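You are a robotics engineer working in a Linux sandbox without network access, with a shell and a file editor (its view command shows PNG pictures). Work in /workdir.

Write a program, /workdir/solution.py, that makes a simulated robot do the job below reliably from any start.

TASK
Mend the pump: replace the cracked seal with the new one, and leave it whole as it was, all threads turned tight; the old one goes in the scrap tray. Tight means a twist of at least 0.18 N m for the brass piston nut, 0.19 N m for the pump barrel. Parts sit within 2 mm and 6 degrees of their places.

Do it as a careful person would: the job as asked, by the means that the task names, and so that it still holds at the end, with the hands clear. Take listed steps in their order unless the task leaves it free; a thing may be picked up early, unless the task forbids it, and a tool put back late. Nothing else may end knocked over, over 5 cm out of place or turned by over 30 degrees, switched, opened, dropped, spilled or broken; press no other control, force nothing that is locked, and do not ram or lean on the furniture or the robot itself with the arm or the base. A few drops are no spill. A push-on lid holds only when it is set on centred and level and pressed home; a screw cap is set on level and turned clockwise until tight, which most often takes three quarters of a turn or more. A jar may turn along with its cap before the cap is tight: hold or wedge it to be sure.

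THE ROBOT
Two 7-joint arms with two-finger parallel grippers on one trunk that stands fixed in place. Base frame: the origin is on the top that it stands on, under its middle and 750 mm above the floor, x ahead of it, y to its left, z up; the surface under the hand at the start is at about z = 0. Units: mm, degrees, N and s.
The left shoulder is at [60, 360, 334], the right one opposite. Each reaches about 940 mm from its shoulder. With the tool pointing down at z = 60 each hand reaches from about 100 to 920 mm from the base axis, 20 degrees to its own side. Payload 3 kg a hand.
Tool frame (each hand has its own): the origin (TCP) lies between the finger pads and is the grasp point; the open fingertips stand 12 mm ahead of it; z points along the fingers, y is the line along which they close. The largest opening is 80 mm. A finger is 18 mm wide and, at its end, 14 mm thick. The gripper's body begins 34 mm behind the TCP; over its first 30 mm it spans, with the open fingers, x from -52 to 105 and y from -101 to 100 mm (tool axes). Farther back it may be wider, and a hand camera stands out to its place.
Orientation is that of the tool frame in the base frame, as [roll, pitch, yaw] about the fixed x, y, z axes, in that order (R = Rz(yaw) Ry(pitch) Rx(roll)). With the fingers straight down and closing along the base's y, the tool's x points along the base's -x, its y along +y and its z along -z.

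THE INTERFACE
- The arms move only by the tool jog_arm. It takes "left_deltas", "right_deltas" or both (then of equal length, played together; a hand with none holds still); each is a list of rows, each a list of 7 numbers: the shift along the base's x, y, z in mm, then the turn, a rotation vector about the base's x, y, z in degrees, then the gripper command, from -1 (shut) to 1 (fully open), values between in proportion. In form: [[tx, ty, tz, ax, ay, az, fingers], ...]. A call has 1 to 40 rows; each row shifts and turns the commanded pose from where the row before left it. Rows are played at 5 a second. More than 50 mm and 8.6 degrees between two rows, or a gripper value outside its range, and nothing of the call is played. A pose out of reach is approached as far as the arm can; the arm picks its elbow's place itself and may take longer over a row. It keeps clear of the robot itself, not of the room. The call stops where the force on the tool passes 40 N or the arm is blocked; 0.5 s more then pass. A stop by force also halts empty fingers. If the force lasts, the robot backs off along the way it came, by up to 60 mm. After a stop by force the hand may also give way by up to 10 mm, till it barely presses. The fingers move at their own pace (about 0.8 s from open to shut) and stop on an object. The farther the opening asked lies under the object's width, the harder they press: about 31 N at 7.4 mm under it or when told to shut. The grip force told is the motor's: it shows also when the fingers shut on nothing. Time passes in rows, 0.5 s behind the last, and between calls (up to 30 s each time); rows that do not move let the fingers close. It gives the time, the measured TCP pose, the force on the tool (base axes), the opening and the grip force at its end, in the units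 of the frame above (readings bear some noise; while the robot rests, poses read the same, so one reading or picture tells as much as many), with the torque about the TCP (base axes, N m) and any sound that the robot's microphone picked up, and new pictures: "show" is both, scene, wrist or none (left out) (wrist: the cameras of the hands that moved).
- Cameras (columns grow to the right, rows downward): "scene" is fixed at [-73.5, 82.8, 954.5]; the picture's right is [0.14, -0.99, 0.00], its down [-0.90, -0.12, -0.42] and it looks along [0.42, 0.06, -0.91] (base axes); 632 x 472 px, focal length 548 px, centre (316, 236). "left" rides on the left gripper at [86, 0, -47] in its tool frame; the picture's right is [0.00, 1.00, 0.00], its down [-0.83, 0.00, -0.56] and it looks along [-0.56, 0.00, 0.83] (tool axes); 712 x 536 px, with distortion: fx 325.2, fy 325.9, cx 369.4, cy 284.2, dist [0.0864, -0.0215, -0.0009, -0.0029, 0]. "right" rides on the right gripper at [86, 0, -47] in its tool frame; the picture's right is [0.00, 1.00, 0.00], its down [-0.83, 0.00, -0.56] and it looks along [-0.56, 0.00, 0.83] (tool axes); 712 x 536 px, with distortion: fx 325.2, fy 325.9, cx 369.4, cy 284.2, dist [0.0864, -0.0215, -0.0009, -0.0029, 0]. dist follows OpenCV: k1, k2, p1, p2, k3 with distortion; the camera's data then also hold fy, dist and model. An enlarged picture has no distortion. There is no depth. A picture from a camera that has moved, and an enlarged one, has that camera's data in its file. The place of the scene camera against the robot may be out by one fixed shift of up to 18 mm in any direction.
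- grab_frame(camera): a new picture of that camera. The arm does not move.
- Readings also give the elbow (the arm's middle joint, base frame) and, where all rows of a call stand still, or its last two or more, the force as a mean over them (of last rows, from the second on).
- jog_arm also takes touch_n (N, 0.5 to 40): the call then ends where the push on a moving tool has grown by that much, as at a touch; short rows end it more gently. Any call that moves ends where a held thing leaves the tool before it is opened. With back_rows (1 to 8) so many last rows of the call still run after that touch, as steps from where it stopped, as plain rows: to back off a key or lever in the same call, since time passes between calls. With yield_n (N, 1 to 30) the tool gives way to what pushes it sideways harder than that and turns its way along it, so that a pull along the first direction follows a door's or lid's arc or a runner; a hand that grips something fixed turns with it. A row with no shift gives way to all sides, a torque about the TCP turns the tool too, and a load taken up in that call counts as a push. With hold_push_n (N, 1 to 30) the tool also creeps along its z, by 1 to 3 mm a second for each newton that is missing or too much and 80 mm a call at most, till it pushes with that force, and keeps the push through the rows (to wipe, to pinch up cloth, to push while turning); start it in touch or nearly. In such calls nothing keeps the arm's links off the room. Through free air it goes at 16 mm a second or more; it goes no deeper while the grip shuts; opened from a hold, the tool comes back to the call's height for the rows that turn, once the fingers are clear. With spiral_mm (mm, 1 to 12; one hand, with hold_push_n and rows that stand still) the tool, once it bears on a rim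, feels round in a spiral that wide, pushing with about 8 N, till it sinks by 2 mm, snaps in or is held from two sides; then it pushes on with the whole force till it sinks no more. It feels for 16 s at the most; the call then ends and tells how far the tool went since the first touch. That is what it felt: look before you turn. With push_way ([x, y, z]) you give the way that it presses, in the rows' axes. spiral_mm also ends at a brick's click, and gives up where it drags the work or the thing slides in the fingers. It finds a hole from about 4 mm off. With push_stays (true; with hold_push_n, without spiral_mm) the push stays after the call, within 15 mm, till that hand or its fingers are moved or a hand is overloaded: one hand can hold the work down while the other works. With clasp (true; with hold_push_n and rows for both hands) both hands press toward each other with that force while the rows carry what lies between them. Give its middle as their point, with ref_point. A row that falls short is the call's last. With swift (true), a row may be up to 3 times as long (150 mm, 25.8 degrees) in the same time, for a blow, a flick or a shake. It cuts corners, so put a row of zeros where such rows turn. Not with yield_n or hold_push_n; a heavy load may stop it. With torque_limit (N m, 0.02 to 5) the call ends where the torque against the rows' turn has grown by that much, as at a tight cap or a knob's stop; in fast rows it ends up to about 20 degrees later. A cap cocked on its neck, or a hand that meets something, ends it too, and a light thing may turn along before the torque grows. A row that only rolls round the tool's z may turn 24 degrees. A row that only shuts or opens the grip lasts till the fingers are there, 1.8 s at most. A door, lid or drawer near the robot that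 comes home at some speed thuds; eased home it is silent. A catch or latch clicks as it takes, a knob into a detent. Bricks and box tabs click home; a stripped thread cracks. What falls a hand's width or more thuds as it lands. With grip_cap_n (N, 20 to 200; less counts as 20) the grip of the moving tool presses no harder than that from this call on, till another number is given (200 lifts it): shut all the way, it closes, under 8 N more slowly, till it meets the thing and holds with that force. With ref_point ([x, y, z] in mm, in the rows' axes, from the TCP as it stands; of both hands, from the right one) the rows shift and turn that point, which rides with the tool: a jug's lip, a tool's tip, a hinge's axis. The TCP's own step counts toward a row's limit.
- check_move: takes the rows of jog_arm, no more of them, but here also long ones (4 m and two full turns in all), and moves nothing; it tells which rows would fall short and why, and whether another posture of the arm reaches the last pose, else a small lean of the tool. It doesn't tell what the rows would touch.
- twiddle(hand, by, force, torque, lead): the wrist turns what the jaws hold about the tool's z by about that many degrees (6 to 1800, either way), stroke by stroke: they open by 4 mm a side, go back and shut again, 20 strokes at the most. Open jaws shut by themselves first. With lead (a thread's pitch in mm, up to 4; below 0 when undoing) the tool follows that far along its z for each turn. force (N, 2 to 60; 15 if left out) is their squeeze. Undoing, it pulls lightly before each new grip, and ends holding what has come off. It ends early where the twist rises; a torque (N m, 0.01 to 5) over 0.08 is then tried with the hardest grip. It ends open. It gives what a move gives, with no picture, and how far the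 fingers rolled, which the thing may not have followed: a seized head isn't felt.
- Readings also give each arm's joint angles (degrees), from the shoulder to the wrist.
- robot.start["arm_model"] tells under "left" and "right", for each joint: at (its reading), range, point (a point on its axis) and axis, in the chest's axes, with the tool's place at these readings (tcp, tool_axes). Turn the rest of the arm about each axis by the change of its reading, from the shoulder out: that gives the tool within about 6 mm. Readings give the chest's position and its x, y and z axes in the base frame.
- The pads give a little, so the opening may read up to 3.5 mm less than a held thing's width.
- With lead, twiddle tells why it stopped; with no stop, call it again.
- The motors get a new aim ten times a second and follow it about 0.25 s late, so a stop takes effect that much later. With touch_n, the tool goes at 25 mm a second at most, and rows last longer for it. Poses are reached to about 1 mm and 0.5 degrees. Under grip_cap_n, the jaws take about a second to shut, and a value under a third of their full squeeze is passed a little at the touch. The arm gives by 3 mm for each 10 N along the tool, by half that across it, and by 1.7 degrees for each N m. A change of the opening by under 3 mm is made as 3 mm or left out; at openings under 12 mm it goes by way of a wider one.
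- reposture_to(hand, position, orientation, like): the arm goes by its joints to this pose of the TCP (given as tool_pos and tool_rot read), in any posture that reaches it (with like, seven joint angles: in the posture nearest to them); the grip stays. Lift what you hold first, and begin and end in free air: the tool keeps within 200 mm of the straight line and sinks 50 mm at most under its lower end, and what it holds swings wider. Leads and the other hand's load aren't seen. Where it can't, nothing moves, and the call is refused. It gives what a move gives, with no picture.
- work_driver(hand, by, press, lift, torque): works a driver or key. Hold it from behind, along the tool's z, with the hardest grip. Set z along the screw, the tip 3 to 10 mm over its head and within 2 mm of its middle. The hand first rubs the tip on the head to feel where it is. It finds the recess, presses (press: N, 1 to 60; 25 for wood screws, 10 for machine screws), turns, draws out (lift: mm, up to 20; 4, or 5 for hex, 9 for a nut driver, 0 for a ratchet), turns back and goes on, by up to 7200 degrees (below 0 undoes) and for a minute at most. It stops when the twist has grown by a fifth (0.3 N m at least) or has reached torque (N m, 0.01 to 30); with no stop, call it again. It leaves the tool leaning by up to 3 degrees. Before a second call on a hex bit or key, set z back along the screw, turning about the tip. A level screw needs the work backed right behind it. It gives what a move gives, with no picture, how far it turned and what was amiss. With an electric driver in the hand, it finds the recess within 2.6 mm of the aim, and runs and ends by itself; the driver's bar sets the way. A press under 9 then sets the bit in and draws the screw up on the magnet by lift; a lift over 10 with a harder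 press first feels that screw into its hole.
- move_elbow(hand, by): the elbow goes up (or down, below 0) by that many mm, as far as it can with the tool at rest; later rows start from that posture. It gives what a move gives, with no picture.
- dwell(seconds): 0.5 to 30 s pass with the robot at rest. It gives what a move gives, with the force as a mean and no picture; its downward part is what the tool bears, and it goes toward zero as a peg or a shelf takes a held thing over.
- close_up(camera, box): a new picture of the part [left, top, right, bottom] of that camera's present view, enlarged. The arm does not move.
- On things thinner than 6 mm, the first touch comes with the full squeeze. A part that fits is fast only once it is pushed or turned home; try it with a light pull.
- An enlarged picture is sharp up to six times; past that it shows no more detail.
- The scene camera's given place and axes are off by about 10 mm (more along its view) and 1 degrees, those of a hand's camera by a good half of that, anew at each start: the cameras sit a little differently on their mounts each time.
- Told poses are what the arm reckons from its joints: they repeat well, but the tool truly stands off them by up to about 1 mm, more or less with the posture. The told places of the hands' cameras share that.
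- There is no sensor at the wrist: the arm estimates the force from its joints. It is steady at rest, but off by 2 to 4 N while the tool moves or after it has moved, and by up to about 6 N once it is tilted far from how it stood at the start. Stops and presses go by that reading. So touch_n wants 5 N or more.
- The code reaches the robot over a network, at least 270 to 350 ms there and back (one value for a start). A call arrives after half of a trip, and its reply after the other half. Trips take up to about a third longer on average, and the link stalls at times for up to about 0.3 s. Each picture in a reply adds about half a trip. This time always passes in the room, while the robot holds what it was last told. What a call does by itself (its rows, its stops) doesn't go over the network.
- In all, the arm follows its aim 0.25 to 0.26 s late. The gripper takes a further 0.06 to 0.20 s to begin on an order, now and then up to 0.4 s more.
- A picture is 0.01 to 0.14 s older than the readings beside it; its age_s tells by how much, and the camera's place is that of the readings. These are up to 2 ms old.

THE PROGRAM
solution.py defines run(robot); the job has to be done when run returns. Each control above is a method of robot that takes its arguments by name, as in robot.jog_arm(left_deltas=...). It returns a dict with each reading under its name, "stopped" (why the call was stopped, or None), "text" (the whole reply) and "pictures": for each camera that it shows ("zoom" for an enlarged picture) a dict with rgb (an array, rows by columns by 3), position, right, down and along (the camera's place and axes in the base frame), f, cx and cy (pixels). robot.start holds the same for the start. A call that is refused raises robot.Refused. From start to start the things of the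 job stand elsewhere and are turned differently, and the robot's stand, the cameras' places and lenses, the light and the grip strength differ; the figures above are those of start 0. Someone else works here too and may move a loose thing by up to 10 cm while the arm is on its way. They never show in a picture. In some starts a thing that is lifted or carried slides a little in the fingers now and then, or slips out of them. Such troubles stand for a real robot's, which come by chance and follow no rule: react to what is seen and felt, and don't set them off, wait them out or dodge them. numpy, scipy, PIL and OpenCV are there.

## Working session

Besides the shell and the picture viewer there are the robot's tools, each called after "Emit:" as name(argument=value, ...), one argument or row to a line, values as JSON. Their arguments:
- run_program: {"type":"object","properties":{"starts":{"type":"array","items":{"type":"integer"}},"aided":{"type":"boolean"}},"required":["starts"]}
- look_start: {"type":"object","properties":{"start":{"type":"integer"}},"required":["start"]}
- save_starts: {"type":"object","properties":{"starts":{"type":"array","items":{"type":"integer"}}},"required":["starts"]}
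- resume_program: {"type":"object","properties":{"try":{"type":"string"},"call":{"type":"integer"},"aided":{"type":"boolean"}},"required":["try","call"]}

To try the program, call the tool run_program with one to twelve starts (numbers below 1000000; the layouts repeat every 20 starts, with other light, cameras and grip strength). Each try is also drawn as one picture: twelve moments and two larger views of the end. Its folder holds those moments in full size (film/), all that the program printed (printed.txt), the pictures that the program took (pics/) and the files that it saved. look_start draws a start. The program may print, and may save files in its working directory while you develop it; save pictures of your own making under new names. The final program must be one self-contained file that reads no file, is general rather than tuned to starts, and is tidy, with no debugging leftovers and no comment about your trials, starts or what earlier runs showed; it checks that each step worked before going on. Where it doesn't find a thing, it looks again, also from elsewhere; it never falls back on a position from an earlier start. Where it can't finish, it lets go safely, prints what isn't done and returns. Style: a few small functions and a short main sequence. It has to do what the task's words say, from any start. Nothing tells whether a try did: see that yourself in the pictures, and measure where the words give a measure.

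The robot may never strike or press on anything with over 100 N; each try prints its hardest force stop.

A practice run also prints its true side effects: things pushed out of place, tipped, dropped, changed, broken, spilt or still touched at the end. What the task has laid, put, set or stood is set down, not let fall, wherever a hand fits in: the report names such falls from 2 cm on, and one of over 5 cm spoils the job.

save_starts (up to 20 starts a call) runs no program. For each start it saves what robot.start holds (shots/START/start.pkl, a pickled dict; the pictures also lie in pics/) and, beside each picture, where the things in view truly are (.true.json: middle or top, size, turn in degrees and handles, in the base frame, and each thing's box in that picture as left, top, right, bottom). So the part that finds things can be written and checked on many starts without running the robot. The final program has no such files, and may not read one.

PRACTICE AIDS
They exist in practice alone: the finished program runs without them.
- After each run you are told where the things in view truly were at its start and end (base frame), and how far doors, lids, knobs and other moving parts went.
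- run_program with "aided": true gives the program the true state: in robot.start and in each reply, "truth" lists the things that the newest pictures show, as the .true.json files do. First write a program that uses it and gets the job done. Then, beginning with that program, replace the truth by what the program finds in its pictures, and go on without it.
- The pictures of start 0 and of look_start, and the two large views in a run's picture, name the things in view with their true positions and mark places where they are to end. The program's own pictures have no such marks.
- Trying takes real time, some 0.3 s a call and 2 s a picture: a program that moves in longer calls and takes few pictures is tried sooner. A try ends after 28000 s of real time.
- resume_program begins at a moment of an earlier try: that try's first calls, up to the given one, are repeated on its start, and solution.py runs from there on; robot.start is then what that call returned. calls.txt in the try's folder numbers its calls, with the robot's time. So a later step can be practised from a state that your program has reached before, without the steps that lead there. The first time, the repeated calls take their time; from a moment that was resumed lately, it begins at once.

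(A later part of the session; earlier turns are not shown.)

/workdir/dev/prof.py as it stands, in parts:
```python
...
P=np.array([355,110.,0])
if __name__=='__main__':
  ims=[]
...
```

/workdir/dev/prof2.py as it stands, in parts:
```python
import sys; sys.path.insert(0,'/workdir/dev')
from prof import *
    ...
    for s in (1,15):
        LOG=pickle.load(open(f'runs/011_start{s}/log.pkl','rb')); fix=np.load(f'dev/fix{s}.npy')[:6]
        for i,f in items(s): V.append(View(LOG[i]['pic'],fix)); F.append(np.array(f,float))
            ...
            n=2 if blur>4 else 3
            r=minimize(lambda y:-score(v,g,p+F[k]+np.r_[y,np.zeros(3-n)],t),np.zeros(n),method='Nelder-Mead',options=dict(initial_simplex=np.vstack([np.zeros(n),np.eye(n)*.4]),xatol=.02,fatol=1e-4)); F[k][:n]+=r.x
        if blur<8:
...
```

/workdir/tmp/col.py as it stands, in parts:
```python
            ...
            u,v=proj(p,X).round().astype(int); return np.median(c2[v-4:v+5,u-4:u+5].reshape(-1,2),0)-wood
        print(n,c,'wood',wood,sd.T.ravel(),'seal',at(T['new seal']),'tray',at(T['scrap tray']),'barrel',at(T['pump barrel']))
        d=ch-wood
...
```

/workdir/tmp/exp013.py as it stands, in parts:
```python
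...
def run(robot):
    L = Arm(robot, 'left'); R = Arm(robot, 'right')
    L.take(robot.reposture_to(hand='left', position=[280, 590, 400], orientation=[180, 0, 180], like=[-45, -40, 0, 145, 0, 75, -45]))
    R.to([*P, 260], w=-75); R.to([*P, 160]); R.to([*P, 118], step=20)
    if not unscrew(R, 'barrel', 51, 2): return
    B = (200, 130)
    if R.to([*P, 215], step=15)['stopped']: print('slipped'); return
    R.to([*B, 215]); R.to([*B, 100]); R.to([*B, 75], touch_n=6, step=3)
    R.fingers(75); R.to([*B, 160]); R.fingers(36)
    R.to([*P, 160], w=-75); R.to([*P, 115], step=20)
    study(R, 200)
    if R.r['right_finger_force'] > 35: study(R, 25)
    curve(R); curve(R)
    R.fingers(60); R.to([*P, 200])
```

```bash
cd /workdir; cat > dev/core.py <<'EOF'
"""Mend the foot pump: swap its cracked seal for the new one and screw it together again.

Lengths are in mm and angles in degrees, in the robot's base frame. A part's place is that
of its foot, the middle of the end that it stands on.
"""
from dataclasses import dataclass
from itertools import groupby, product

import cv2
import numpy as np
from scipy import ndimage
from scipy.optimize import least_squares, minimize
from scipy.spatial import cKDTree
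from scipy.spatial.transform import Rotation


# ---------------------------------------------------------------- the parts

@dataclass(frozen=True)
class Part:
    """A turned part, told by (radius, height) pairs."""
    name: str
    colour: str
    profile: tuple       # its half section
    rings: tuple         # its circular edges
    walls: tuple         # its upright outer faces: (radius, from, to)
    width: float         # across the place where it is gripped
    grip: float          # the TCP's height over its foot
    seat: float          # its foot's height in the whole pump
    pitch: float = 0.0
    thread: float = 0.0  # how far over its seat it rests when unscrewed

    @property
    def radius(self):
        return max(r for r, _ in self.profile)

    @property
    def height(self):
        return max(z for _, z in self.profile)


CUP = ((3.3, 0), (21.6, 0), (22.3, 11.7), (21, 14), (19.6, 14), (18.4, 3), (3.3, 3))
CUP_RINGS = ((21.6, 0), (22.3, 11.7), (21, 14), (19.6, 14), (3.3, 3))
OLD = Part('cracked seal', 'grey', CUP, CUP_RINGS, (), width=44, grip=14.5, seat=87)
NEW = Part('new seal', 'orange', CUP, CUP_RINGS, (), width=44, grip=14.5, seat=87)
NUT = Part('nut', 'yellow',
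           ((0, 0), (17, 0), (17, 2.7), (6, 2.7), (6, 15), (12.1, 15), (12.1, 26), (0, 26)),
           ((17, 0), (17, 2.7), (12.1, 15), (12.1, 26), (3.2, 26), (3.2, 0)), ((12.1, 15, 26),),
           width=24, grip=25, seat=90, pitch=1, thread=6)
BARREL = Part('barrel', 'blue',
              ((0, 0), (25.5, 0), (25.5, 93.5), (23, 96), (3, 96), (3, 108), (0, 108)),
              ((25.5, 0), (25.5, 93.5), (23, 96)), ((25.5, 0, 93.5),),
              width=51, grip=87, seat=30, pitch=2, thread=5.5)
STUD_TOP = 103
TRAY_SIZE, TRAY_FLOOR = np.array([120, 100]), 4
LOW_THINGS = 27          # the pump's frame and the tray are no higher than this
TIGHT = {NUT: 0.18, BARREL: 0.19}

# Bounds on log(red / green) and log(green / blue), less those of the bench's wood.
COLOURS = {'wood': ((-0.09, -0.14), (0.10, 0.16)),
           'blue': ((-3.0, -3.0), (-0.38, -0.5)),
           'orange': ((0.10, -0.02), (0.45, 1.0)),
           'yellow': ((-0.2, 0.18), (0.2, 3.0)),
           'grey': ((-0.45, -0.65), (-0.11, -0.17))}

CELL = 3.0
GRID = np.dstack(np.meshgrid(np.arange(-90, 630, CELL), np.arange(-390, 390, CELL), 0.0, indexing='ij'))
UP = np.array([0.0, 0.0, 1.0])
DOWNWARD = Rotation.from_euler('y', 180, degrees=True)


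class Mishap(Exception):
    """A step went wrong and may be tried again."""


class Stuck(Exception):
    """The job can't go on."""


def unit(vectors):
    return vectors / np.linalg.norm(vectors, axis=-1, keepdims=True)


def apart(a, b):
    """The level distance between places."""
    return np.linalg.norm(np.asarray(a)[..., :2] - np.asarray(b)[..., :2], axis=-1)


def at_height(place, z):
    return np.array([place[0], place[1], z], float)


def about(axis, angle):
    return Rotation.from_euler(axis, angle, degrees=True)


def attitude(yaw, tilt):
    """The tool pointing down, leaning away from its camera by tilt and turned by yaw."""
    return about('z', yaw) * about('y', tilt) * DOWNWARD


# ---------------------------------------------------------------- pictures

def sample(image, pixels):
    """The image's values at these pixels; zero outside it."""
    flat = pixels.reshape(-1, pixels.shape[-2], 2).astype(np.float32)
    values = cv2.remap(image, flat, None, cv2.INTER_LINEAR)
    return values.reshape(pixels.shape[:-1] + image.shape[2:])


class View:
    """A picture, with its camera's place put right by fix: a shift and a turn in its own axes."""

    def __init__(self, picture, fix):
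        self.picture = picture
        told = np.array([picture['right'], picture['down'], picture['along']], float)
        self.origin = picture['position'] + fix[:3] @ told
        self.axes = Rotation.from_rotvec(fix[3:], degrees=True).as_matrix() @ told
        self.size = np.array(picture['rgb'].shape[1::-1])

    def local(self, points):
        return (points - self.origin) @ self.axes.T

    def pixels(self, points):
        lens, local = self.picture, self.local(points)
        x, y = np.moveaxis(local[..., :2] / np.maximum(local[..., 2:], 1), -1, 0)
        if 'dist' in lens:
            k1, k2, p1, p2, k3 = lens['dist']
            r2 = np.minimum(x * x + y * y, 3)
            bend = 1 + r2 * (k1 + r2 * (k2 + r2 * k3)) + 2 * p1 * y + 2 * p2 * x
            x, y = x * bend + p2 * r2, y * bend + p1 * r2
        return np.stack([lens['cx'] + lens['f'] * x, lens['cy'] + lens.get('fy', lens['f']) * y], -1)

    def shows(self, points):
        pixels = self.pixels(points)
        return ((pixels > 2) & (pixels < self.size - 3)).all(-1)

    def shades(self, blur):
        """Log brightness, log(red / green) and log(green / blue)."""
        r, g, b = np.moveaxis(np.log(self.picture['rgb'].astype(np.float32) + 4), -1, 0)
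        return cv2.GaussianBlur(np.dstack([(r + g + b) / 3, r - g, g - b]), (0, 0), blur)

    def slopes(self, blur):
        """The structure tensor (xx, xy, yy) of the shades."""
        shades = self.shades(blur)
        gx, gy = (cv2.Sobel(shades, -1, *way) * (blur / 8) for way in ((1, 0), (0, 1)))
        return np.dstack([(gx * gx).sum(-1), (gx * gy).sum(-1), (gy * gy).sum(-1)])

    def tints(self, height):
        """The colour ratios over the bench's grid, seen as if it lay at this height."""
        return sample(self.shades(1.0), self.pixels(GRID + height * UP))[..., 1:]

    def mask(self, colour, wood, height):
        """The grid's cells that show this colour."""
        low, high = COLOURS[colour]
        tints = self.tints(height) - wood
        return ((tints > low) & (tints < high)).all(-1) & self.shows(GRID + height * UP)


def wood_tint(view):
    tints = view.tints(0)[apart(GRID, (200, 0)) < 220]
    return np.median(tints[tints[:, 1] > 0.22], axis=0)


def blobs(mask, least, most):
    """The grid's places in each patch of the mask whose area lies within these bounds."""
    labels, count = ndimage.label(ndimage.binary_opening(ndimage.binary_closing(mask)))
    patches = (GRID[labels == label] for label in range(1, count + 1))
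    return [patch for patch in patches if least < len(patch) * CELL ** 2 < most]


def outline(part, eye):
    """Points and tangents of the part's edges that show from eye, all in the part's own frame."""
    points, tangents = [], []
    for r, z in part.rings:
        a = np.linspace(0, 2 * np.pi, int(24 + 2.5 * r), endpoint=False)
        points.append(np.c_[r * np.cos(a), r * np.sin(a), z + 0 * a])
        tangents.append(np.c_[-np.sin(a), np.cos(a), 0 * a])
    for (r, low, high), side in product(part.walls, (-1, 1)):
        if np.hypot(*eye[:2]) > r:
            a = np.arctan2(eye[1], eye[0]) + side * np.arccos(r / np.hypot(*eye[:2]))
            rise = np.outer(np.arange(low, high, 3.0), UP)
            points.append(rise + [r * np.cos(a), r * np.sin(a), 0])
            tangents.append(0 * rise + UP)
    points, tangents = np.vstack(points), np.vstack(tangents)
    section = cv2.fillPoly(np.zeros((1200, 320), np.uint8), [np.int32(np.array(part.profile) * 10)], 1)
    section = cv2.erode(section, np.ones((5, 5)))
    rays = points[:, None] + unit(eye - points)[:, None] * np.arange(0.5, 110, 0.7)[:, None]
    hidden = sample(section, 10 * np.dstack([np.hypot(rays[..., 0], rays[..., 1]), rays[..., 2]])).any(1)
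    return points[~hidden], tangents[~hidden]


def edge_contrast(slopes, pixels, tangents):
    """How fast the picture changes across and along the given edge directions."""
    xx, xy, yy = np.moveaxis(sample(slopes, pixels), -1, 0)
    u, v = tangents.T
    along = np.maximum(xx * u * u + 2 * xy * u * v + yy * v * v, 0)
    return np.sqrt(np.maximum(xx + yy - along, 0)), np.sqrt(along)


def fit(view, part, foot, reach, lean=Rotation.identity(), may_lean=False):
    """Lay the part's outline on the picture's edges, within reach (x, y, z) of foot.

    Gives the foot, the lean and the share of the outline that lies on an edge.
    """
    free = np.r_[np.array(reach) > 0, may_lean, may_lean]
    middle = part.height / 2 * UP
    scale = view.picture['f'] / view.local(foot + lean.apply(middle))[2]
    for blur in (0.8, 0.4, 0.2):
        slopes = view.slopes(max(blur * scale, 1.2))
        points, tangents = outline(part, lean.inv().apply(view.origin - foot))
        pixels = view.pixels(foot + lean.apply(points))
        tangents = unit(view.pixels(foot + lean.apply(points + 0.1 * tangents)) - pixels)

        def worth(places):
            across, along = edge_contrast(slopes, view.pixels(places), tangents)
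            return (np.sqrt(across + 0.002) - np.sqrt(along + 0.002)).mean(-1)

        def moved(values):
            step = np.zeros(5)
            step[free] = values
            turned = lean * Rotation.from_rotvec([*step[3:], 0], degrees=True)
            return foot + step[:3] + lean.apply(middle) - turned.apply(middle), turned

        def cost(values):
            place, turned = moved(values)
            return -worth(place + turned.apply(points))

        if blur == 0.8:
            steps = [np.linspace(-r, r, 2 * int(np.ceil(r / gap)) + 1) for r, gap in zip(reach, (1.2, 1.2, 2))]
            feet = foot + np.array(list(product(*steps)))
            worths = [worth(some[:, None] + lean.apply(points)) for some in np.array_split(feet, len(feet) // 900 + 1)]
            foot = feet[np.concatenate(worths).argmax()]
        simplex = np.vstack([np.zeros(free.sum()), np.eye(free.sum()) * blur * 1.5])
        foot, lean = moved(minimize(cost, simplex[0], method='Nelder-Mead',
                                    options=dict(initial_simplex=simplex, xatol=0.03, fatol=1e-4)).x)
    places = foot + lean.apply(points)
    across, along = edge_contrast(slopes, view.pixels(places), tangents)
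    shown = view.shows(places)
    return foot, lean, (across > 2 * along + 0.008)[shown].sum() / max(shown.sum(), 0.6 * len(shown))
EOF
cat > dev/t_fit.py <<'EOF'
import sys, pickle, time; sys.path.insert(0,'/workdir/dev')
from core import *
np.set_printoptions(suppress=True, precision=2, linewidth=200)
def draw(view, part, foot, lean, txt='', W=480):
    im=view.picture['rgb'][:,:,::-1].copy()
    pts=foot+lean.apply(outline(part,lean.inv().apply(view.origin-foot))[0])
    for u,v in view.pixels(pts): cv2.circle(im,(int(u*16),int(v*16)),24,(0,255,0),-1,cv2.LINE_AA,4)
    im=cv2.resize(im,(W,int(W*.75)),interpolation=cv2.INTER_AREA); cv2.putText(im,txt,(4,16),0,.5,(255,255,0),1); return im
def calib(pics, foot):
    fix=np.zeros(6); top=96*UP
    for _ in range(2):
        seen=[]
        for p in pics:
            v=View(p,fix); f,_,q=fit(v,BARREL,foot,(9,9,9)); seen.append(v.local(f+top))
        def res(x):
            out=[x[:3]/5,x[3:6]/.4]
            for p,s in zip(pics,seen):
                e=View(p,x[:6]).local(np.r_[x[6:],30]+top)-s; d=unit(s); a=e@d
                out+=[(e-a*d)/.3,[a/.6]]
            return np.concatenate(out)
        r=least_squares(res,np.r_[fix,foot[:2]]); fix=r.x[:6]; foot=np.r_[r.x[6:],30]
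    print('fix',fix,foot,r.fun[6:]); return fix
if __name__=='__main__':
  rng=np.random.default_rng(0)
  for s in (1,15,18):
    LOG=pickle.load(open(f'runs/011_start{s}/log.pkl','rb'))
    fix=calib([l['pic'] for l in LOG[:3]],np.array([355,110,30.]))
    ims=[]
    for l in LOG:
        for part,key,name in ((BARREL,'barrel','pump barrel'),(NUT,'nut','brass piston nut'),(OLD,'cracked','cracked seal'),(NEW,'new','new seal')):
            if not l['tag'].startswith(key): continue
            t=[t for t in l['truth'] if t['name']==name]
            if not t: print('no truth',l['tag']); continue
            t=t[0]; true=np.array(t['centre'])-part.height/2*UP
            v=View(l['pic'],fix); t0=time.time()
            held='held' in l['tag']
            f,lean,q=fit(v,part,true+rng.uniform(-3,3,3),(5,5,6),may_lean=held); dt=time.time()-t0
            neg=[fit(v,part,true+d,(5,5,6))[2] for d in ([14,0,0],[0,-14,0],[-20,20,0])]
            print(s,'%-22s'%l['tag'],'err',f+lean.apply(part.height/2*UP)-t['centre'],'lean',lean.as_rotvec(degrees=True),t['tilt'],'q %.2f'%q,'neg',np.array(neg),'%.1fs'%dt)
            ims.append(draw(v,part,f,lean,l['tag']+' %.2f'%q,380))
    while len(ims)%5: ims.append(0*ims[0])
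    cv2.imwrite(f'tmp/f{s}.png',np.vstack([np.hstack(ims[i:i+5]) for i in range(0,len(ims),5)]))
EOF
time python3 dev/t_fit.py
```

```text
fix [3.73 2.36 6.02 0.03 0.01 0.05] [355.16 110.25  30.  ] [-0.07 -0.02 -0.    0.2   0.1  -0.09  0.02  0.2   0.02  0.16 -0.03 -0.23]
1 barrel high            err [0.11 0.27 0.1 ] lean [0. 0. 0.] 0 q 0.99 neg [0.21 0.99 0.08] 0.2s
1 barrel low             err [0.08 0.22 0.11] lean [0. 0. 0.] 0 q 0.93 neg [0.93 0.13 0.15] 0.2s
1 barrel low             err [ 0.08  0.25 -0.15] lean [0. 0. 0.] 0 q 0.95 neg [0.51 0.1  0.09] 0.2s
1 barrel first stroke    err [ 0.13 -0.05  0.02] lean [0. 0. 0.] 0 q 0.96 neg [0.17 0.96 0.06] 0.2s
1 barrel held            err [0.18 0.72 0.12] lean [ 0.65 -0.13  0.  ] 1 q 0.95 neg [0.88 0.89 0.07] 0.2s
1 nut cracked on pump    err [-0.92  0.2   0.66] lean [0. 0. 0.] 0 q 0.75 neg [0.17 0.21 0.28] 0.2s
1 nut first stroke       err [ 0.12  0.51 -0.02] lean [0. 0. 0.] 0 q 0.56 neg [0.27 0.31 0.14] 0.2s
1 nut held               err [-0.54  0.19 -0.8 ] lean [-0.38  0.43 -0.  ] 0 q 0.81 neg [0.2  0.8  0.22] 0.3s
1 cracked on pump        err [0.05 0.18 0.44] lean [0. 0. 0.] 0 q 0.80 neg [0.48 0.8  0.29] 0.2s
1 cracked held           err [ 0.34  0.51 -0.25] lean [ 1.67 -0.57  0.01] 2 q 0.73 neg [0.63 0.4  0.15] 0.3s
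1 cracked in tray        err [-0.3  -0.12  1.32] lean [0. 0. 0.] 0 q 0.91 neg [0.91 0.59 0.24] 0.2s
1 new on bench           err [ 0.41 -0.32  1.22] lean [0. 0. 0.] 0 q 0.99 neg [0.99 0.52 0.12] 0.2s
1 new on bench           err [ 0.46 -0.3   0.24] lean [0. 0. 0.] 0 q 0.95 neg [0.96 0.95 0.17] 0.3s
1 new held               err [0.01 0.8  0.18] lean [0.12 0.02 0.  ] 0 q 0.81 neg [0.8  0.37 0.17] 0.3s
1 new on pump            err [ 0.03 -0.21  0.08] lean [0. 0. 0.] 0 q 0.86 neg [0.47 0.86 0.21] 0.2s
1 nut on bench           err [0.36 0.07 0.42] lean [0. 0. 0.] 0 q 0.89 neg [0.1  0.33 0.02] 0.2s
1 nut on bench           err [ 0.15 -0.57  0.4 ] lean [0. 0. 0.] 0 q 0.87 neg [0.47 0.29 0.05] 0.2s
1 nut held               err [-0.59  0.12 -1.25] lean [-0.89  0.33  0.01] 0 q 0.80 neg [0.17 0.77 0.16] 0.2s
1 nut screwed            err [ 0.51  0.22 -0.63] lean [0. 0. 0.] 0 q 0.71 neg [0.7  0.27 0.2 ] 0.2s
1 nut screwed            err [-0.48 -0.19 -0.5 ] lean [0. 0. 0.] 0 q 0.71 neg [0.71 0.23 0.19] 0.2s
1 nut new on pump        err [-0.23  0.24  0.02] lean [0. 0. 0.] 0 q 0.77 neg [0.29 0.35 0.2 ] 0.3s
1 barrel on bench        err [-0.22  0.4  -0.01] lean [0. 0. 0.] 0 q 0.99 neg [0.99 0.47 0.07] 0.2s
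1 barrel held            err [ 0.14  0.39 -0.08] lean [ 0.38  0.21 -0.  ] 0 q 0.94 neg [0.93 0.93 0.09] 0.2s
1 barrel screwed         err [ 0.35  0.09 -0.43] lean [0. 0. 0.] 0 q 0.95 neg [0.95 0.15 0.19] 0.2s
1 barrel screwed         err [-0.22  0.13 -0.72] lean [0. 0. 0.] 0 q 0.95 neg [0.35 0.38 0.09] 0.2s
1 barrel end             err [-0.18  0.34  0.09] lean [0. 0. 0.] 0 q 0.97 neg [0.97 0.48 0.1 ] 0.2s
fix [-2.09  3.59  1.81  0.04  0.08  0.03] [355.71 110.33  30.  ] [-0.07 -0.1  -0.02  0.44  0.06  0.01 -0.    0.05 -0.01  0.2  -0.04 -0.33]
15 barrel high            err [0.62 0.35 0.27] lean [0. 0. 0.] 0 q 0.96 neg [0.96 0.1  0.1 ] 0.2s
15 barrel low             err [0.68 0.31 0.03] lean [0. 0. 0.] 0 q 0.95 neg [0.95 0.15 0.15] 0.2s
15 barrel low             err [ 0.63  0.32 -0.18] lean [0. 0. 0.] 0 q 0.98 neg [0.5  0.12 0.12] 0.2s
15 barrel first stroke    err [ 0.49  0.25 -0.16] lean [0. 0. 0.] 0 q 0.93 neg [0.93 0.93 0.05] 0.1s
15 barrel held            err [ 0.94 -0.14 -0.73] lean [ 0.47 -0.5   0.  ] 1 q 0.95 neg [0.38 0.87 0.08] 0.2s
15 nut cracked on pump    err [-0.95  0.15  1.22] lean [0. 0. 0.] 0 q 0.75 neg [0.18 0.24 0.22] 0.2s
15 nut first stroke       err [ 0.77  0.68 -0.4 ] lean [0. 0. 0.] 0 q 0.56 neg [0.2  0.56 0.17] 0.2s
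15 nut held               err [0.56 0.66 0.36] lean [-0.32  0.27 -0.  ] 0 q 0.83 neg [0.13 0.81 0.26] 0.2s
15 cracked on pump        err [0.34 0.02 0.81] lean [0. 0. 0.] 0 q 0.83 neg [0.82 0.83 0.25] 0.2s
15 cracked held           err [ 0.66 -0.22  0.23] lean [ 0.12 -0.34  0.  ] 0 q 0.79 neg [0.79 0.78 0.18] 0.2s
15 cracked in tray        err [0.42 0.46 1.53] lean [0. 0. 0.] 0 q 0.91 neg [0.91 0.57 0.25] 0.2s
15 new on bench           err [ 0.01 -0.4   1.45] lean [0. 0. 0.] 0 q 0.97 neg [0.97 0.55 0.13] 0.2s
15 new on bench           err [ 0.25 -0.08  0.34] lean [0. 0. 0.] 0 q 0.91 neg [0.91 0.92 0.2 ] 0.2s
15 new held               err [ 0.25  0.17 -0.44] lean [ 0.47 -0.21  0.  ] 0 q 0.82 neg [0.8  0.41 0.24] 0.2s
15 new on pump            err [0.82 0.23 0.85] lean [0. 0. 0.] 0 q 0.86 neg [0.86 0.86 0.27] 0.2s
15 nut on bench           err [ 0.68 -0.33  0.81] lean [0. 0. 0.] 0 q 0.88 neg [0.28 0.3  0.04] 0.2s
15 nut on bench           err [ 0.97 -0.72  0.5 ] lean [0. 0. 0.] 0 q 0.91 neg [0.25 0.34 0.08] 0.2s
15 nut held               err [-0.04 -0.86 -0.93] lean [-0.9   0.32 -0.  ] 0 q 0.81 neg [0.14 0.73 0.2 ] 0.2s
15 nut screwed            err [ 0.79 -0.   -0.2 ] lean [0. 0. 0.] 0 q 0.72 neg [0.72 0.23 0.19] 0.2s
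15 nut screwed            err [ 0.89  0.23 -0.81] lean [0. 0. 0.] 0 q 0.69 neg [0.69 0.23 0.21] 0.2s
15 nut new on pump        err [ 0.47  0.34 -0.72] lean [0. 0. 0.] 0 q 0.76 neg [0.21 0.28 0.3 ] 0.2s
15 barrel on bench        err [ 0.76 -0.24  0.1 ] lean [0. 0. 0.] 0 q 0.97 neg [0.97 0.97 0.04] 0.2s
15 barrel held            err [ 0.53  0.17 -0.64] lean [ 0.01 -0.25  0.  ] 0 q 0.96 neg [0.39 0.96 0.08] 0.2s
15 barrel screwed         err [ 0.5   0.24 -0.36] lean [0. 0. 0.] 0 q 0.96 neg [0.33 0.14 0.17] 0.2s
15 barrel screwed         err [ 0.34  0.44 -0.84] lean [0. 0. 0.] 0 q 0.95 neg [0.36 0.35 0.07] 0.2s
15 barrel end             err [0.55 0.18 0.37] lean [0. 0. 0.] 0 q 0.87 neg [0.87 0.11 0.1 ] 0.2s
fix [ 0.23 -1.56 -5.87  0.03 -0.1  -0.06] [355.02 109.66  30.  ] [ 0.12 -0.12 -0.02  0.64 -0.12  0.07 -0.02 -0.3   0.    0.15 -0.03 -0.36]
18 barrel high            err [-0.09 -0.39  0.34] lean [0. 0. 0.] 0 q 0.98 neg [0.98 0.99 0.09] 0.2s
18 barrel low             err [ 0.15 -0.32 -0.16] lean [0. 0. 0.] 0 q 0.95 neg [0.95 0.08 0.14] 0.1s
18 barrel low             err [-0.08 -0.34 -0.17] lean [0. 0. 0.] 0 q 1.00 neg [1.   0.09 0.11] 0.1s
18 barrel first stroke    err [-0.03 -0.77  0.02] lean [0. 0. 0.] 0 q 0.96 neg [0.18 0.96 0.07] 0.1s
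18 barrel held            err [-0.06 -0.44 -0.66] lean [ 0.23 -0.03  0.  ] 0 q 0.95 neg [0.95 0.95 0.11] 0.1s
18 nut cracked on pump    err [-0.85 -0.23  0.33] lean [0. 0. 0.] 0 q 0.69 neg [0.26 0.25 0.23] 0.1s
18 nut first stroke       err [ 0.22  0.13 -0.85] lean [0. 0. 0.] 0 q 0.55 neg [0.27 0.53 0.19] 0.2s
18 nut held               err [0.68 0.87 0.08] lean [ 0.25  0.24 -0.  ] 0 q 0.84 neg [0.21 0.82 0.16] 0.2s
18 cracked on pump        err [ 1.81  0.48 -2.55] lean [0. 0. 0.] 0 q 0.57 neg [0.49 0.59 0.25] 0.2s
18 cracked held           err [ 0.48  0.2  -0.57] lean [-0.04 -0.18 -0.  ] 0 q 0.78 neg [0.45 0.4  0.15] 0.2s
18 cracked in tray        err [-0.4  -1.22  1.6 ] lean [0. 0. 0.] 0 q 0.92 neg [0.92 0.5  0.23] 0.2s
18 new on bench           err [ 0.21 -1.12  0.82] lean [0. 0. 0.] 0 q 0.99 neg [0.99 0.53 0.05] 0.2s
18 new on bench           err [ 29.8   29.   -52.66] lean [0. 0. 0.] 0 q 0.31 neg [0.27 0.   0.27] 0.2s
18 new held               err [-4.57 -7.96 -4.36] lean [0. 0. 0.] 0 q 0.00 neg [0. 0. 0.] 0.2s
18 new on pump            err [-2.13 -4.46 -7.08] lean [0. 0. 0.] 0 q 0.00 neg [0. 0. 0.] 0.2s
18 nut on bench           err [ 0.33 -0.7   0.55] lean [0. 0. 0.] 0 q 0.86 neg [0.45 0.28 0.03] 0.2s
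18 nut on bench           err [ 0.07 -0.92  0.11] lean [0. 0. 0.] 0 q 0.91 neg [0.17 0.9  0.06] 0.2s
18 nut held               err [ 0.91  0.23 -0.5 ] lean [-0.16  0.56  0.  ] 0 q 0.85 neg [0.18 0.82 0.24] 0.2s
18 nut screwed            err [-0.61 -0.12  0.21] lean [0. 0. 0.] 0 q 0.87 neg [0.87 0.2  0.22] 0.2s
18 nut screwed            err [-0.56 -0.01 -0.47] lean [0. 0. 0.] 0 q 0.84 neg [0.84 0.17 0.2 ] 0.1s
18 nut screwed            err [-0.22  0.34 -0.92] lean [0. 0. 0.] 0 q 0.76 neg [0.17 0.75 0.23] 0.2s
18 nut new on pump        err [-0.22 -1.42  0.56] lean [0. 0. 0.] 0 q 0.88 neg [0.21 0.27 0.19] 0.2s
18 barrel on bench        err [ 0.58 -0.12 -0.26] lean [0. 0. 0.] 0 q 0.99 neg [0.99 0.46 0.06] 0.2s
18 barrel held            err [-0.05 -0.12 -0.53] lean [0.62 0.61 0.  ] 1 q 0.95 neg [0.39 0.93 0.1 ] 0.2s
18 barrel screwed         err [-0.07 -0.43  0.08] lean [0. 0. 0.] 0 q 0.90 neg [0.36 0.18 0.18] 0.2s
18 barrel end             err [ 0.35 -0.37 -0.2 ] lean [0. 0. 0.] 0 q 0.97 neg [0.31 0.97 0.15] 0.2s
real	1m7.116s
user	1m3.510s
sys	0m4.643s
```

View /workdir/tmp/f18.png

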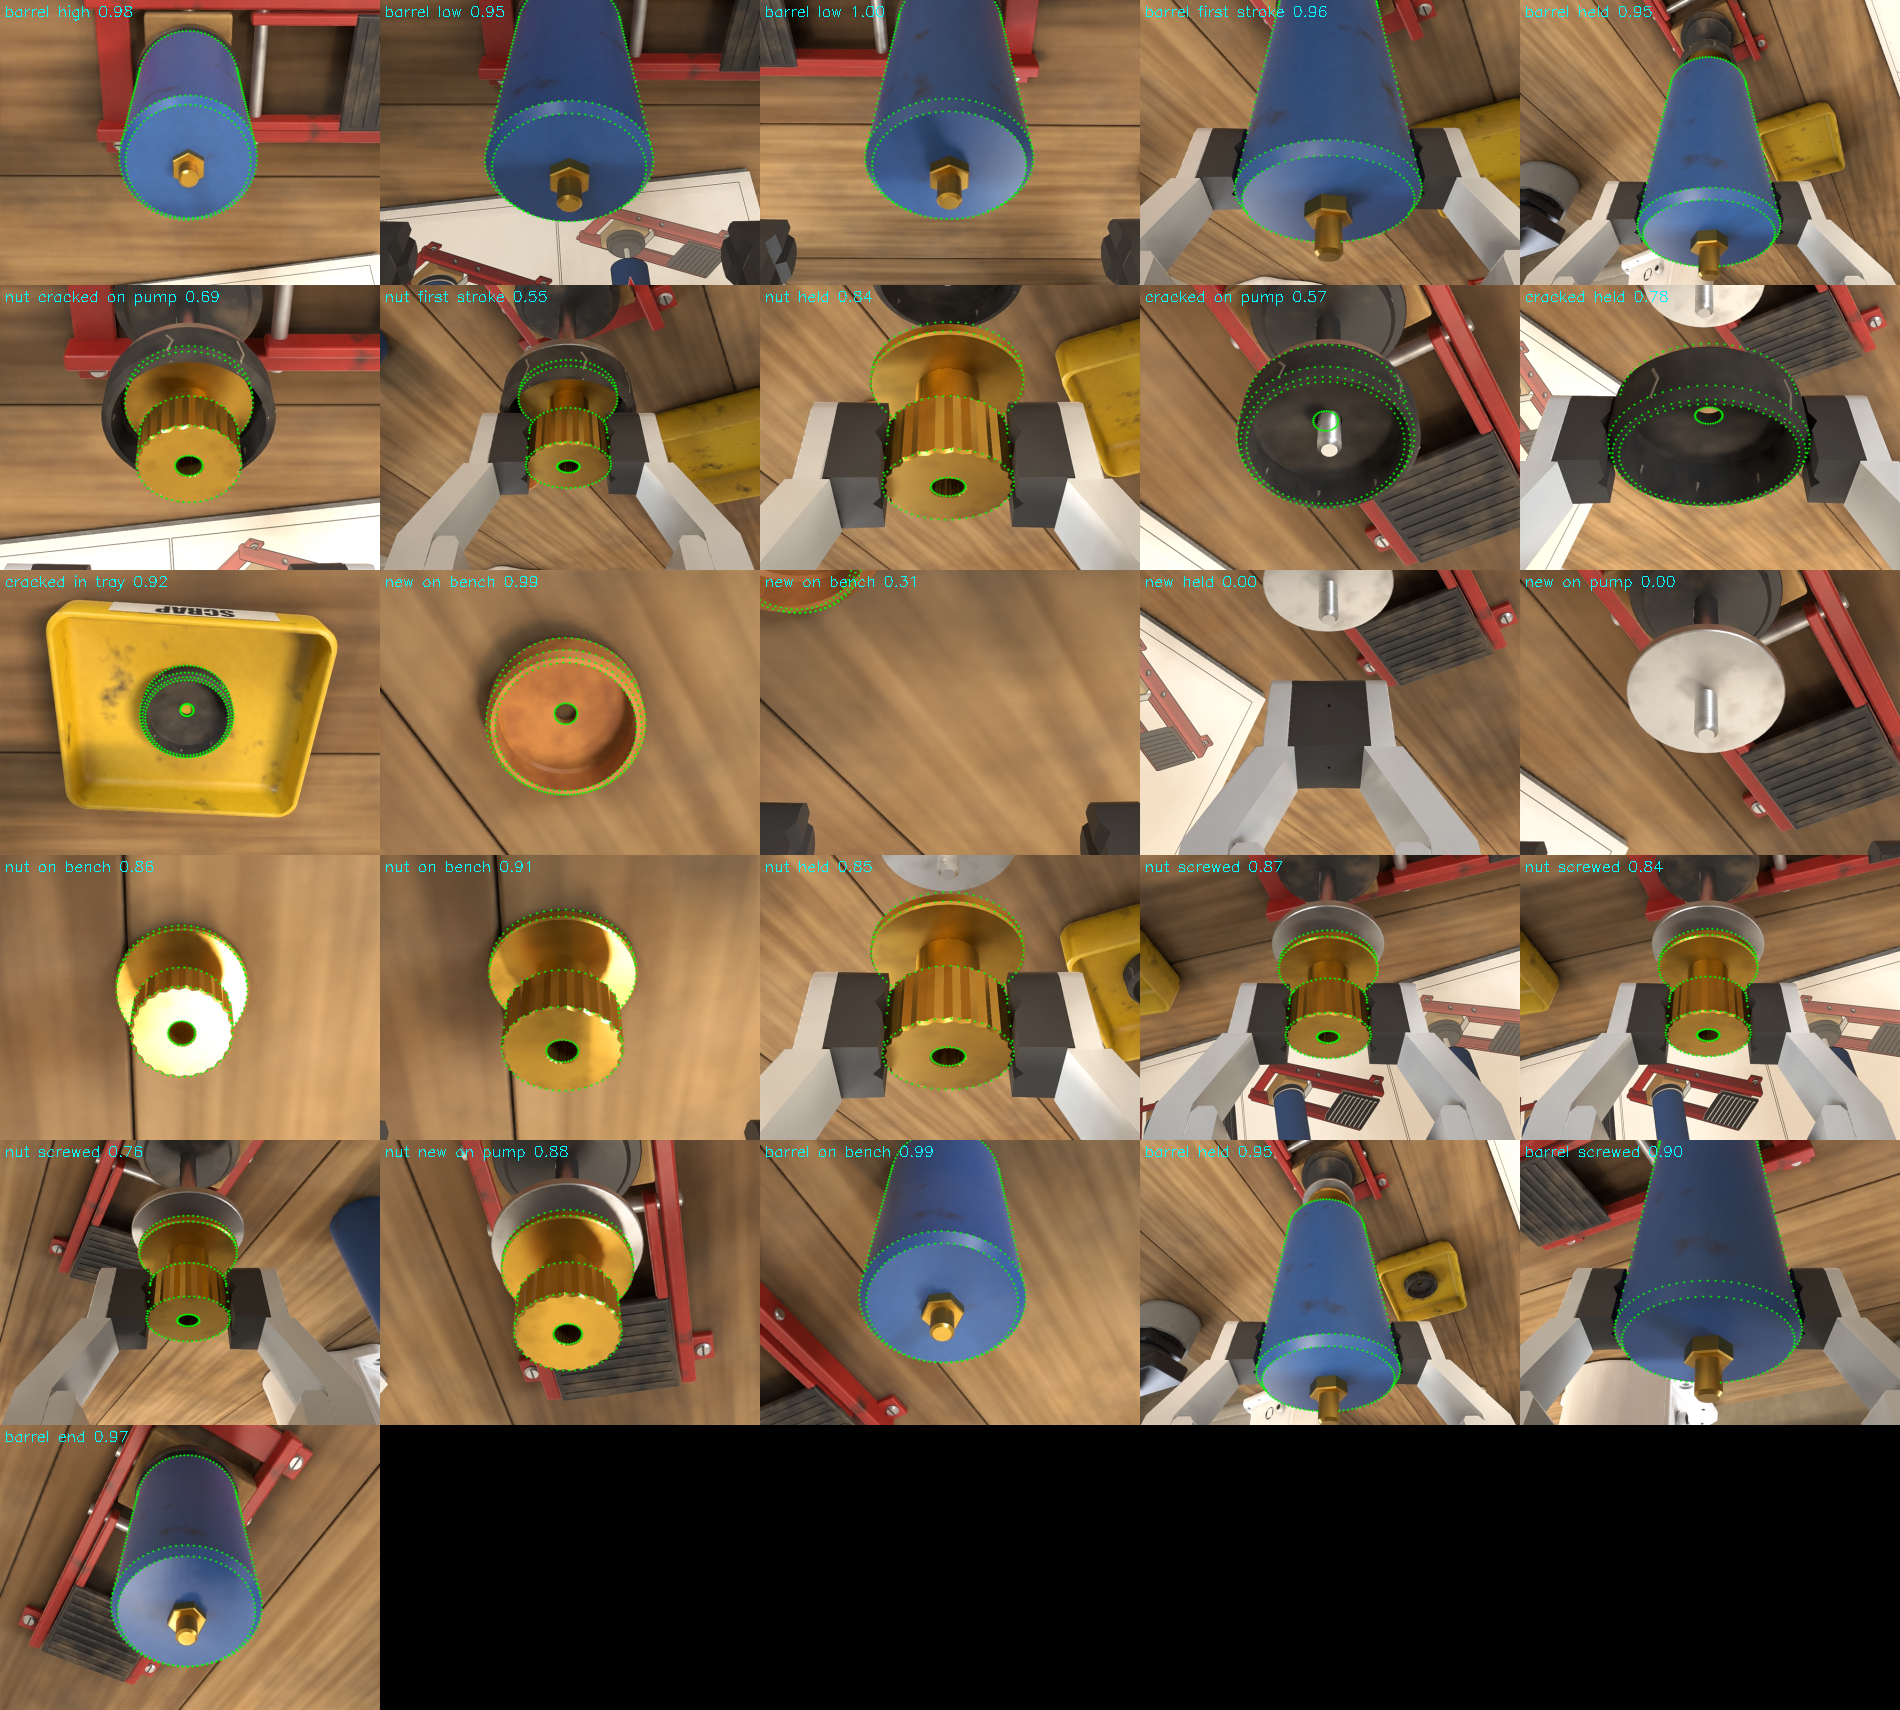

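```bash
cd /workdir; python3 - <<'EOF'
s=open('dev/core.py').read()
a=s.index('def fit(')
s=s[:a]+'''def fit(view, part, foot, reach, lean=UPRIGHT, may_lean=False):
    """Lay the part's outline on the picture's edges, within about reach (x, y, z) of foot.

    Gives the foot, the lean and the share of the outline that lies on an edge.
    """
    free = np.r_[np.array(reach) > 0, may_lean, may_lean]
    middle = part.height / 2 * UP
    scale = view.picture['f'] / view.local(foot + lean.apply(middle))[2]
    for blur, span in ((0.8, reach), (0.35, np.minimum(reach, 3)), (0.2, np.zeros(3))):
        slopes = view.slopes(max(blur * scale, 1.2))
        points, tangents = outline(part, lean.inv().apply(view.origin - foot))
        pixels = view.pixels(foot + lean.apply(points))
        tangents = unit(view.pixels(foot + lean.apply(points + 0.1 * tangents)) - pixels)

        def worth(places):
            across, along = edge_contrast(slopes, view.pixels(places), tangents)
            return (np.sqrt(across + 0.002) - np.sqrt(along + 0.002)).mean(-1)

        def moved(values):
            step = np.zeros(5)
            step[free] = values
            turned = lean * Rotation.from_rotvec([*step[3:], 0], degrees=True)
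            return foot + step[:3] + lean.apply(middle) - turned.apply(middle), turned

        def cost(values):
            place, turned = moved(values)
            return -worth(place + turned.apply(points))

        counts = 2 * np.ceil(np.array(span) / blur / (1.5, 1.5, 2.2)).astype(int) + 1
        feet = foot + np.array(list(product(*(np.linspace(-r, r, n) for r, n in zip(span, counts)))))
        batches = np.array_split(feet, len(feet) // 900 + 1)
        foot = feet[np.concatenate([worth(some[:, None] + lean.apply(points)) for some in batches]).argmax()]
        simplex = np.vstack([np.zeros(free.sum()), np.eye(free.sum()) * blur * 1.5])
        foot, lean = moved(minimize(cost, simplex[0], method='Nelder-Mead',
                                    options=dict(initial_simplex=simplex, xatol=0.03, fatol=1e-4)).x)
    places = foot + lean.apply(points)
    across, along = edge_contrast(slopes, view.pixels(places), tangents)
    shown = view.shows(places)
    return foot, lean, (across > 2 * along + 0.008)[shown].sum() / max(shown.sum(), 0.6 * len(shown))
'''
s=s.replace("DOWNWARD =","UPRIGHT = Rotation.identity()\nDOWNWARD =")
open('dev/core.py','w').write(s)
EOF
cat > dev/t_dims.py <<'EOF'
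from t_fit import *
from dataclasses import replace
data={}
for s in (1,15,18):
    LOG=pickle.load(open(f'runs/011_start{s}/log.pkl','rb'))
    fix=calib([l['pic'] for l in LOG[:3]],np.array([355,110,30.]))
    for l in LOG:
        for part,key,name in ((NUT,'nut','brass piston nut'),(OLD,'cracked','cracked seal'),(NEW,'new','new seal')):
            if l['tag'].startswith(key) and not (s==18 and key=='new') and (key!='nut' or 'held' in l['tag'] or 'bench' in l['tag']):
                t=[t for t in l['truth'] if t['name']==name][0]; v=View(l['pic'],fix)
                f,lean,q=fit(v,part,np.array(t['centre'])-part.height/2*UP+[2,-2,1],(5,5,6) if 'held' in l['tag'] else (5,5,3),may_lean='held' in l['tag'])
                print(s,l['tag'],f+part.height/2*UP-t['centre'],'%.2f'%q)
                data.setdefault(key=='nut',[]).append((v,f,lean,v.slopes(1.5)))
for nut,part in ((True,NUT),(False,NEW)):
    rings=list(part.rings)+([] if nut else [(18.4,3)])
    for r,z in rings:
        best=[]
        for dr,dz in product(np.arange(-1.2,1.21,.15),np.arange(-1.2,1.21,.3)):
            tot=[]
            for v,f,lean,sl in data[nut]:
                p,t=outline(replace(part,rings=((r,z),),walls=()),lean.inv().apply(v.origin-f))
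                if len(p)<3: continue
                p=p*[(r+dr)/r,(r+dr)/r,1]+[0,0,dz]
                px=v.pixels(f+lean.apply(p)); tg=unit(v.pixels(f+lean.apply(p+.1*t))-px)
                a,b=edge_contrast(sl,px,tg); tot.append((np.sqrt(a+.002)-np.sqrt(b+.002)).mean())
            best.append((np.mean(tot) if tot else 0,r+dr,z+dz))
        print((r,z),np.array(sorted(best)[-3:]).ravel())
EOF
cd dev && cd .. && time PYTHONPATH=dev python3 dev/t_dims.py
```

```text
Traceback (most recent call last):
  File "/workdir/dev/t_dims.py", line 1, in <module>
    from t_fit import *
  File "/workdir/dev/t_fit.py", line 2, in <module>
    from core import *
  File "/workdir/dev/core.py", line 9, in <module>
    import cv2
ModuleNotFoundError: No module named 'cv2'

real	0m0.072s
user	0m0.039s
sys	0m0.031s
```

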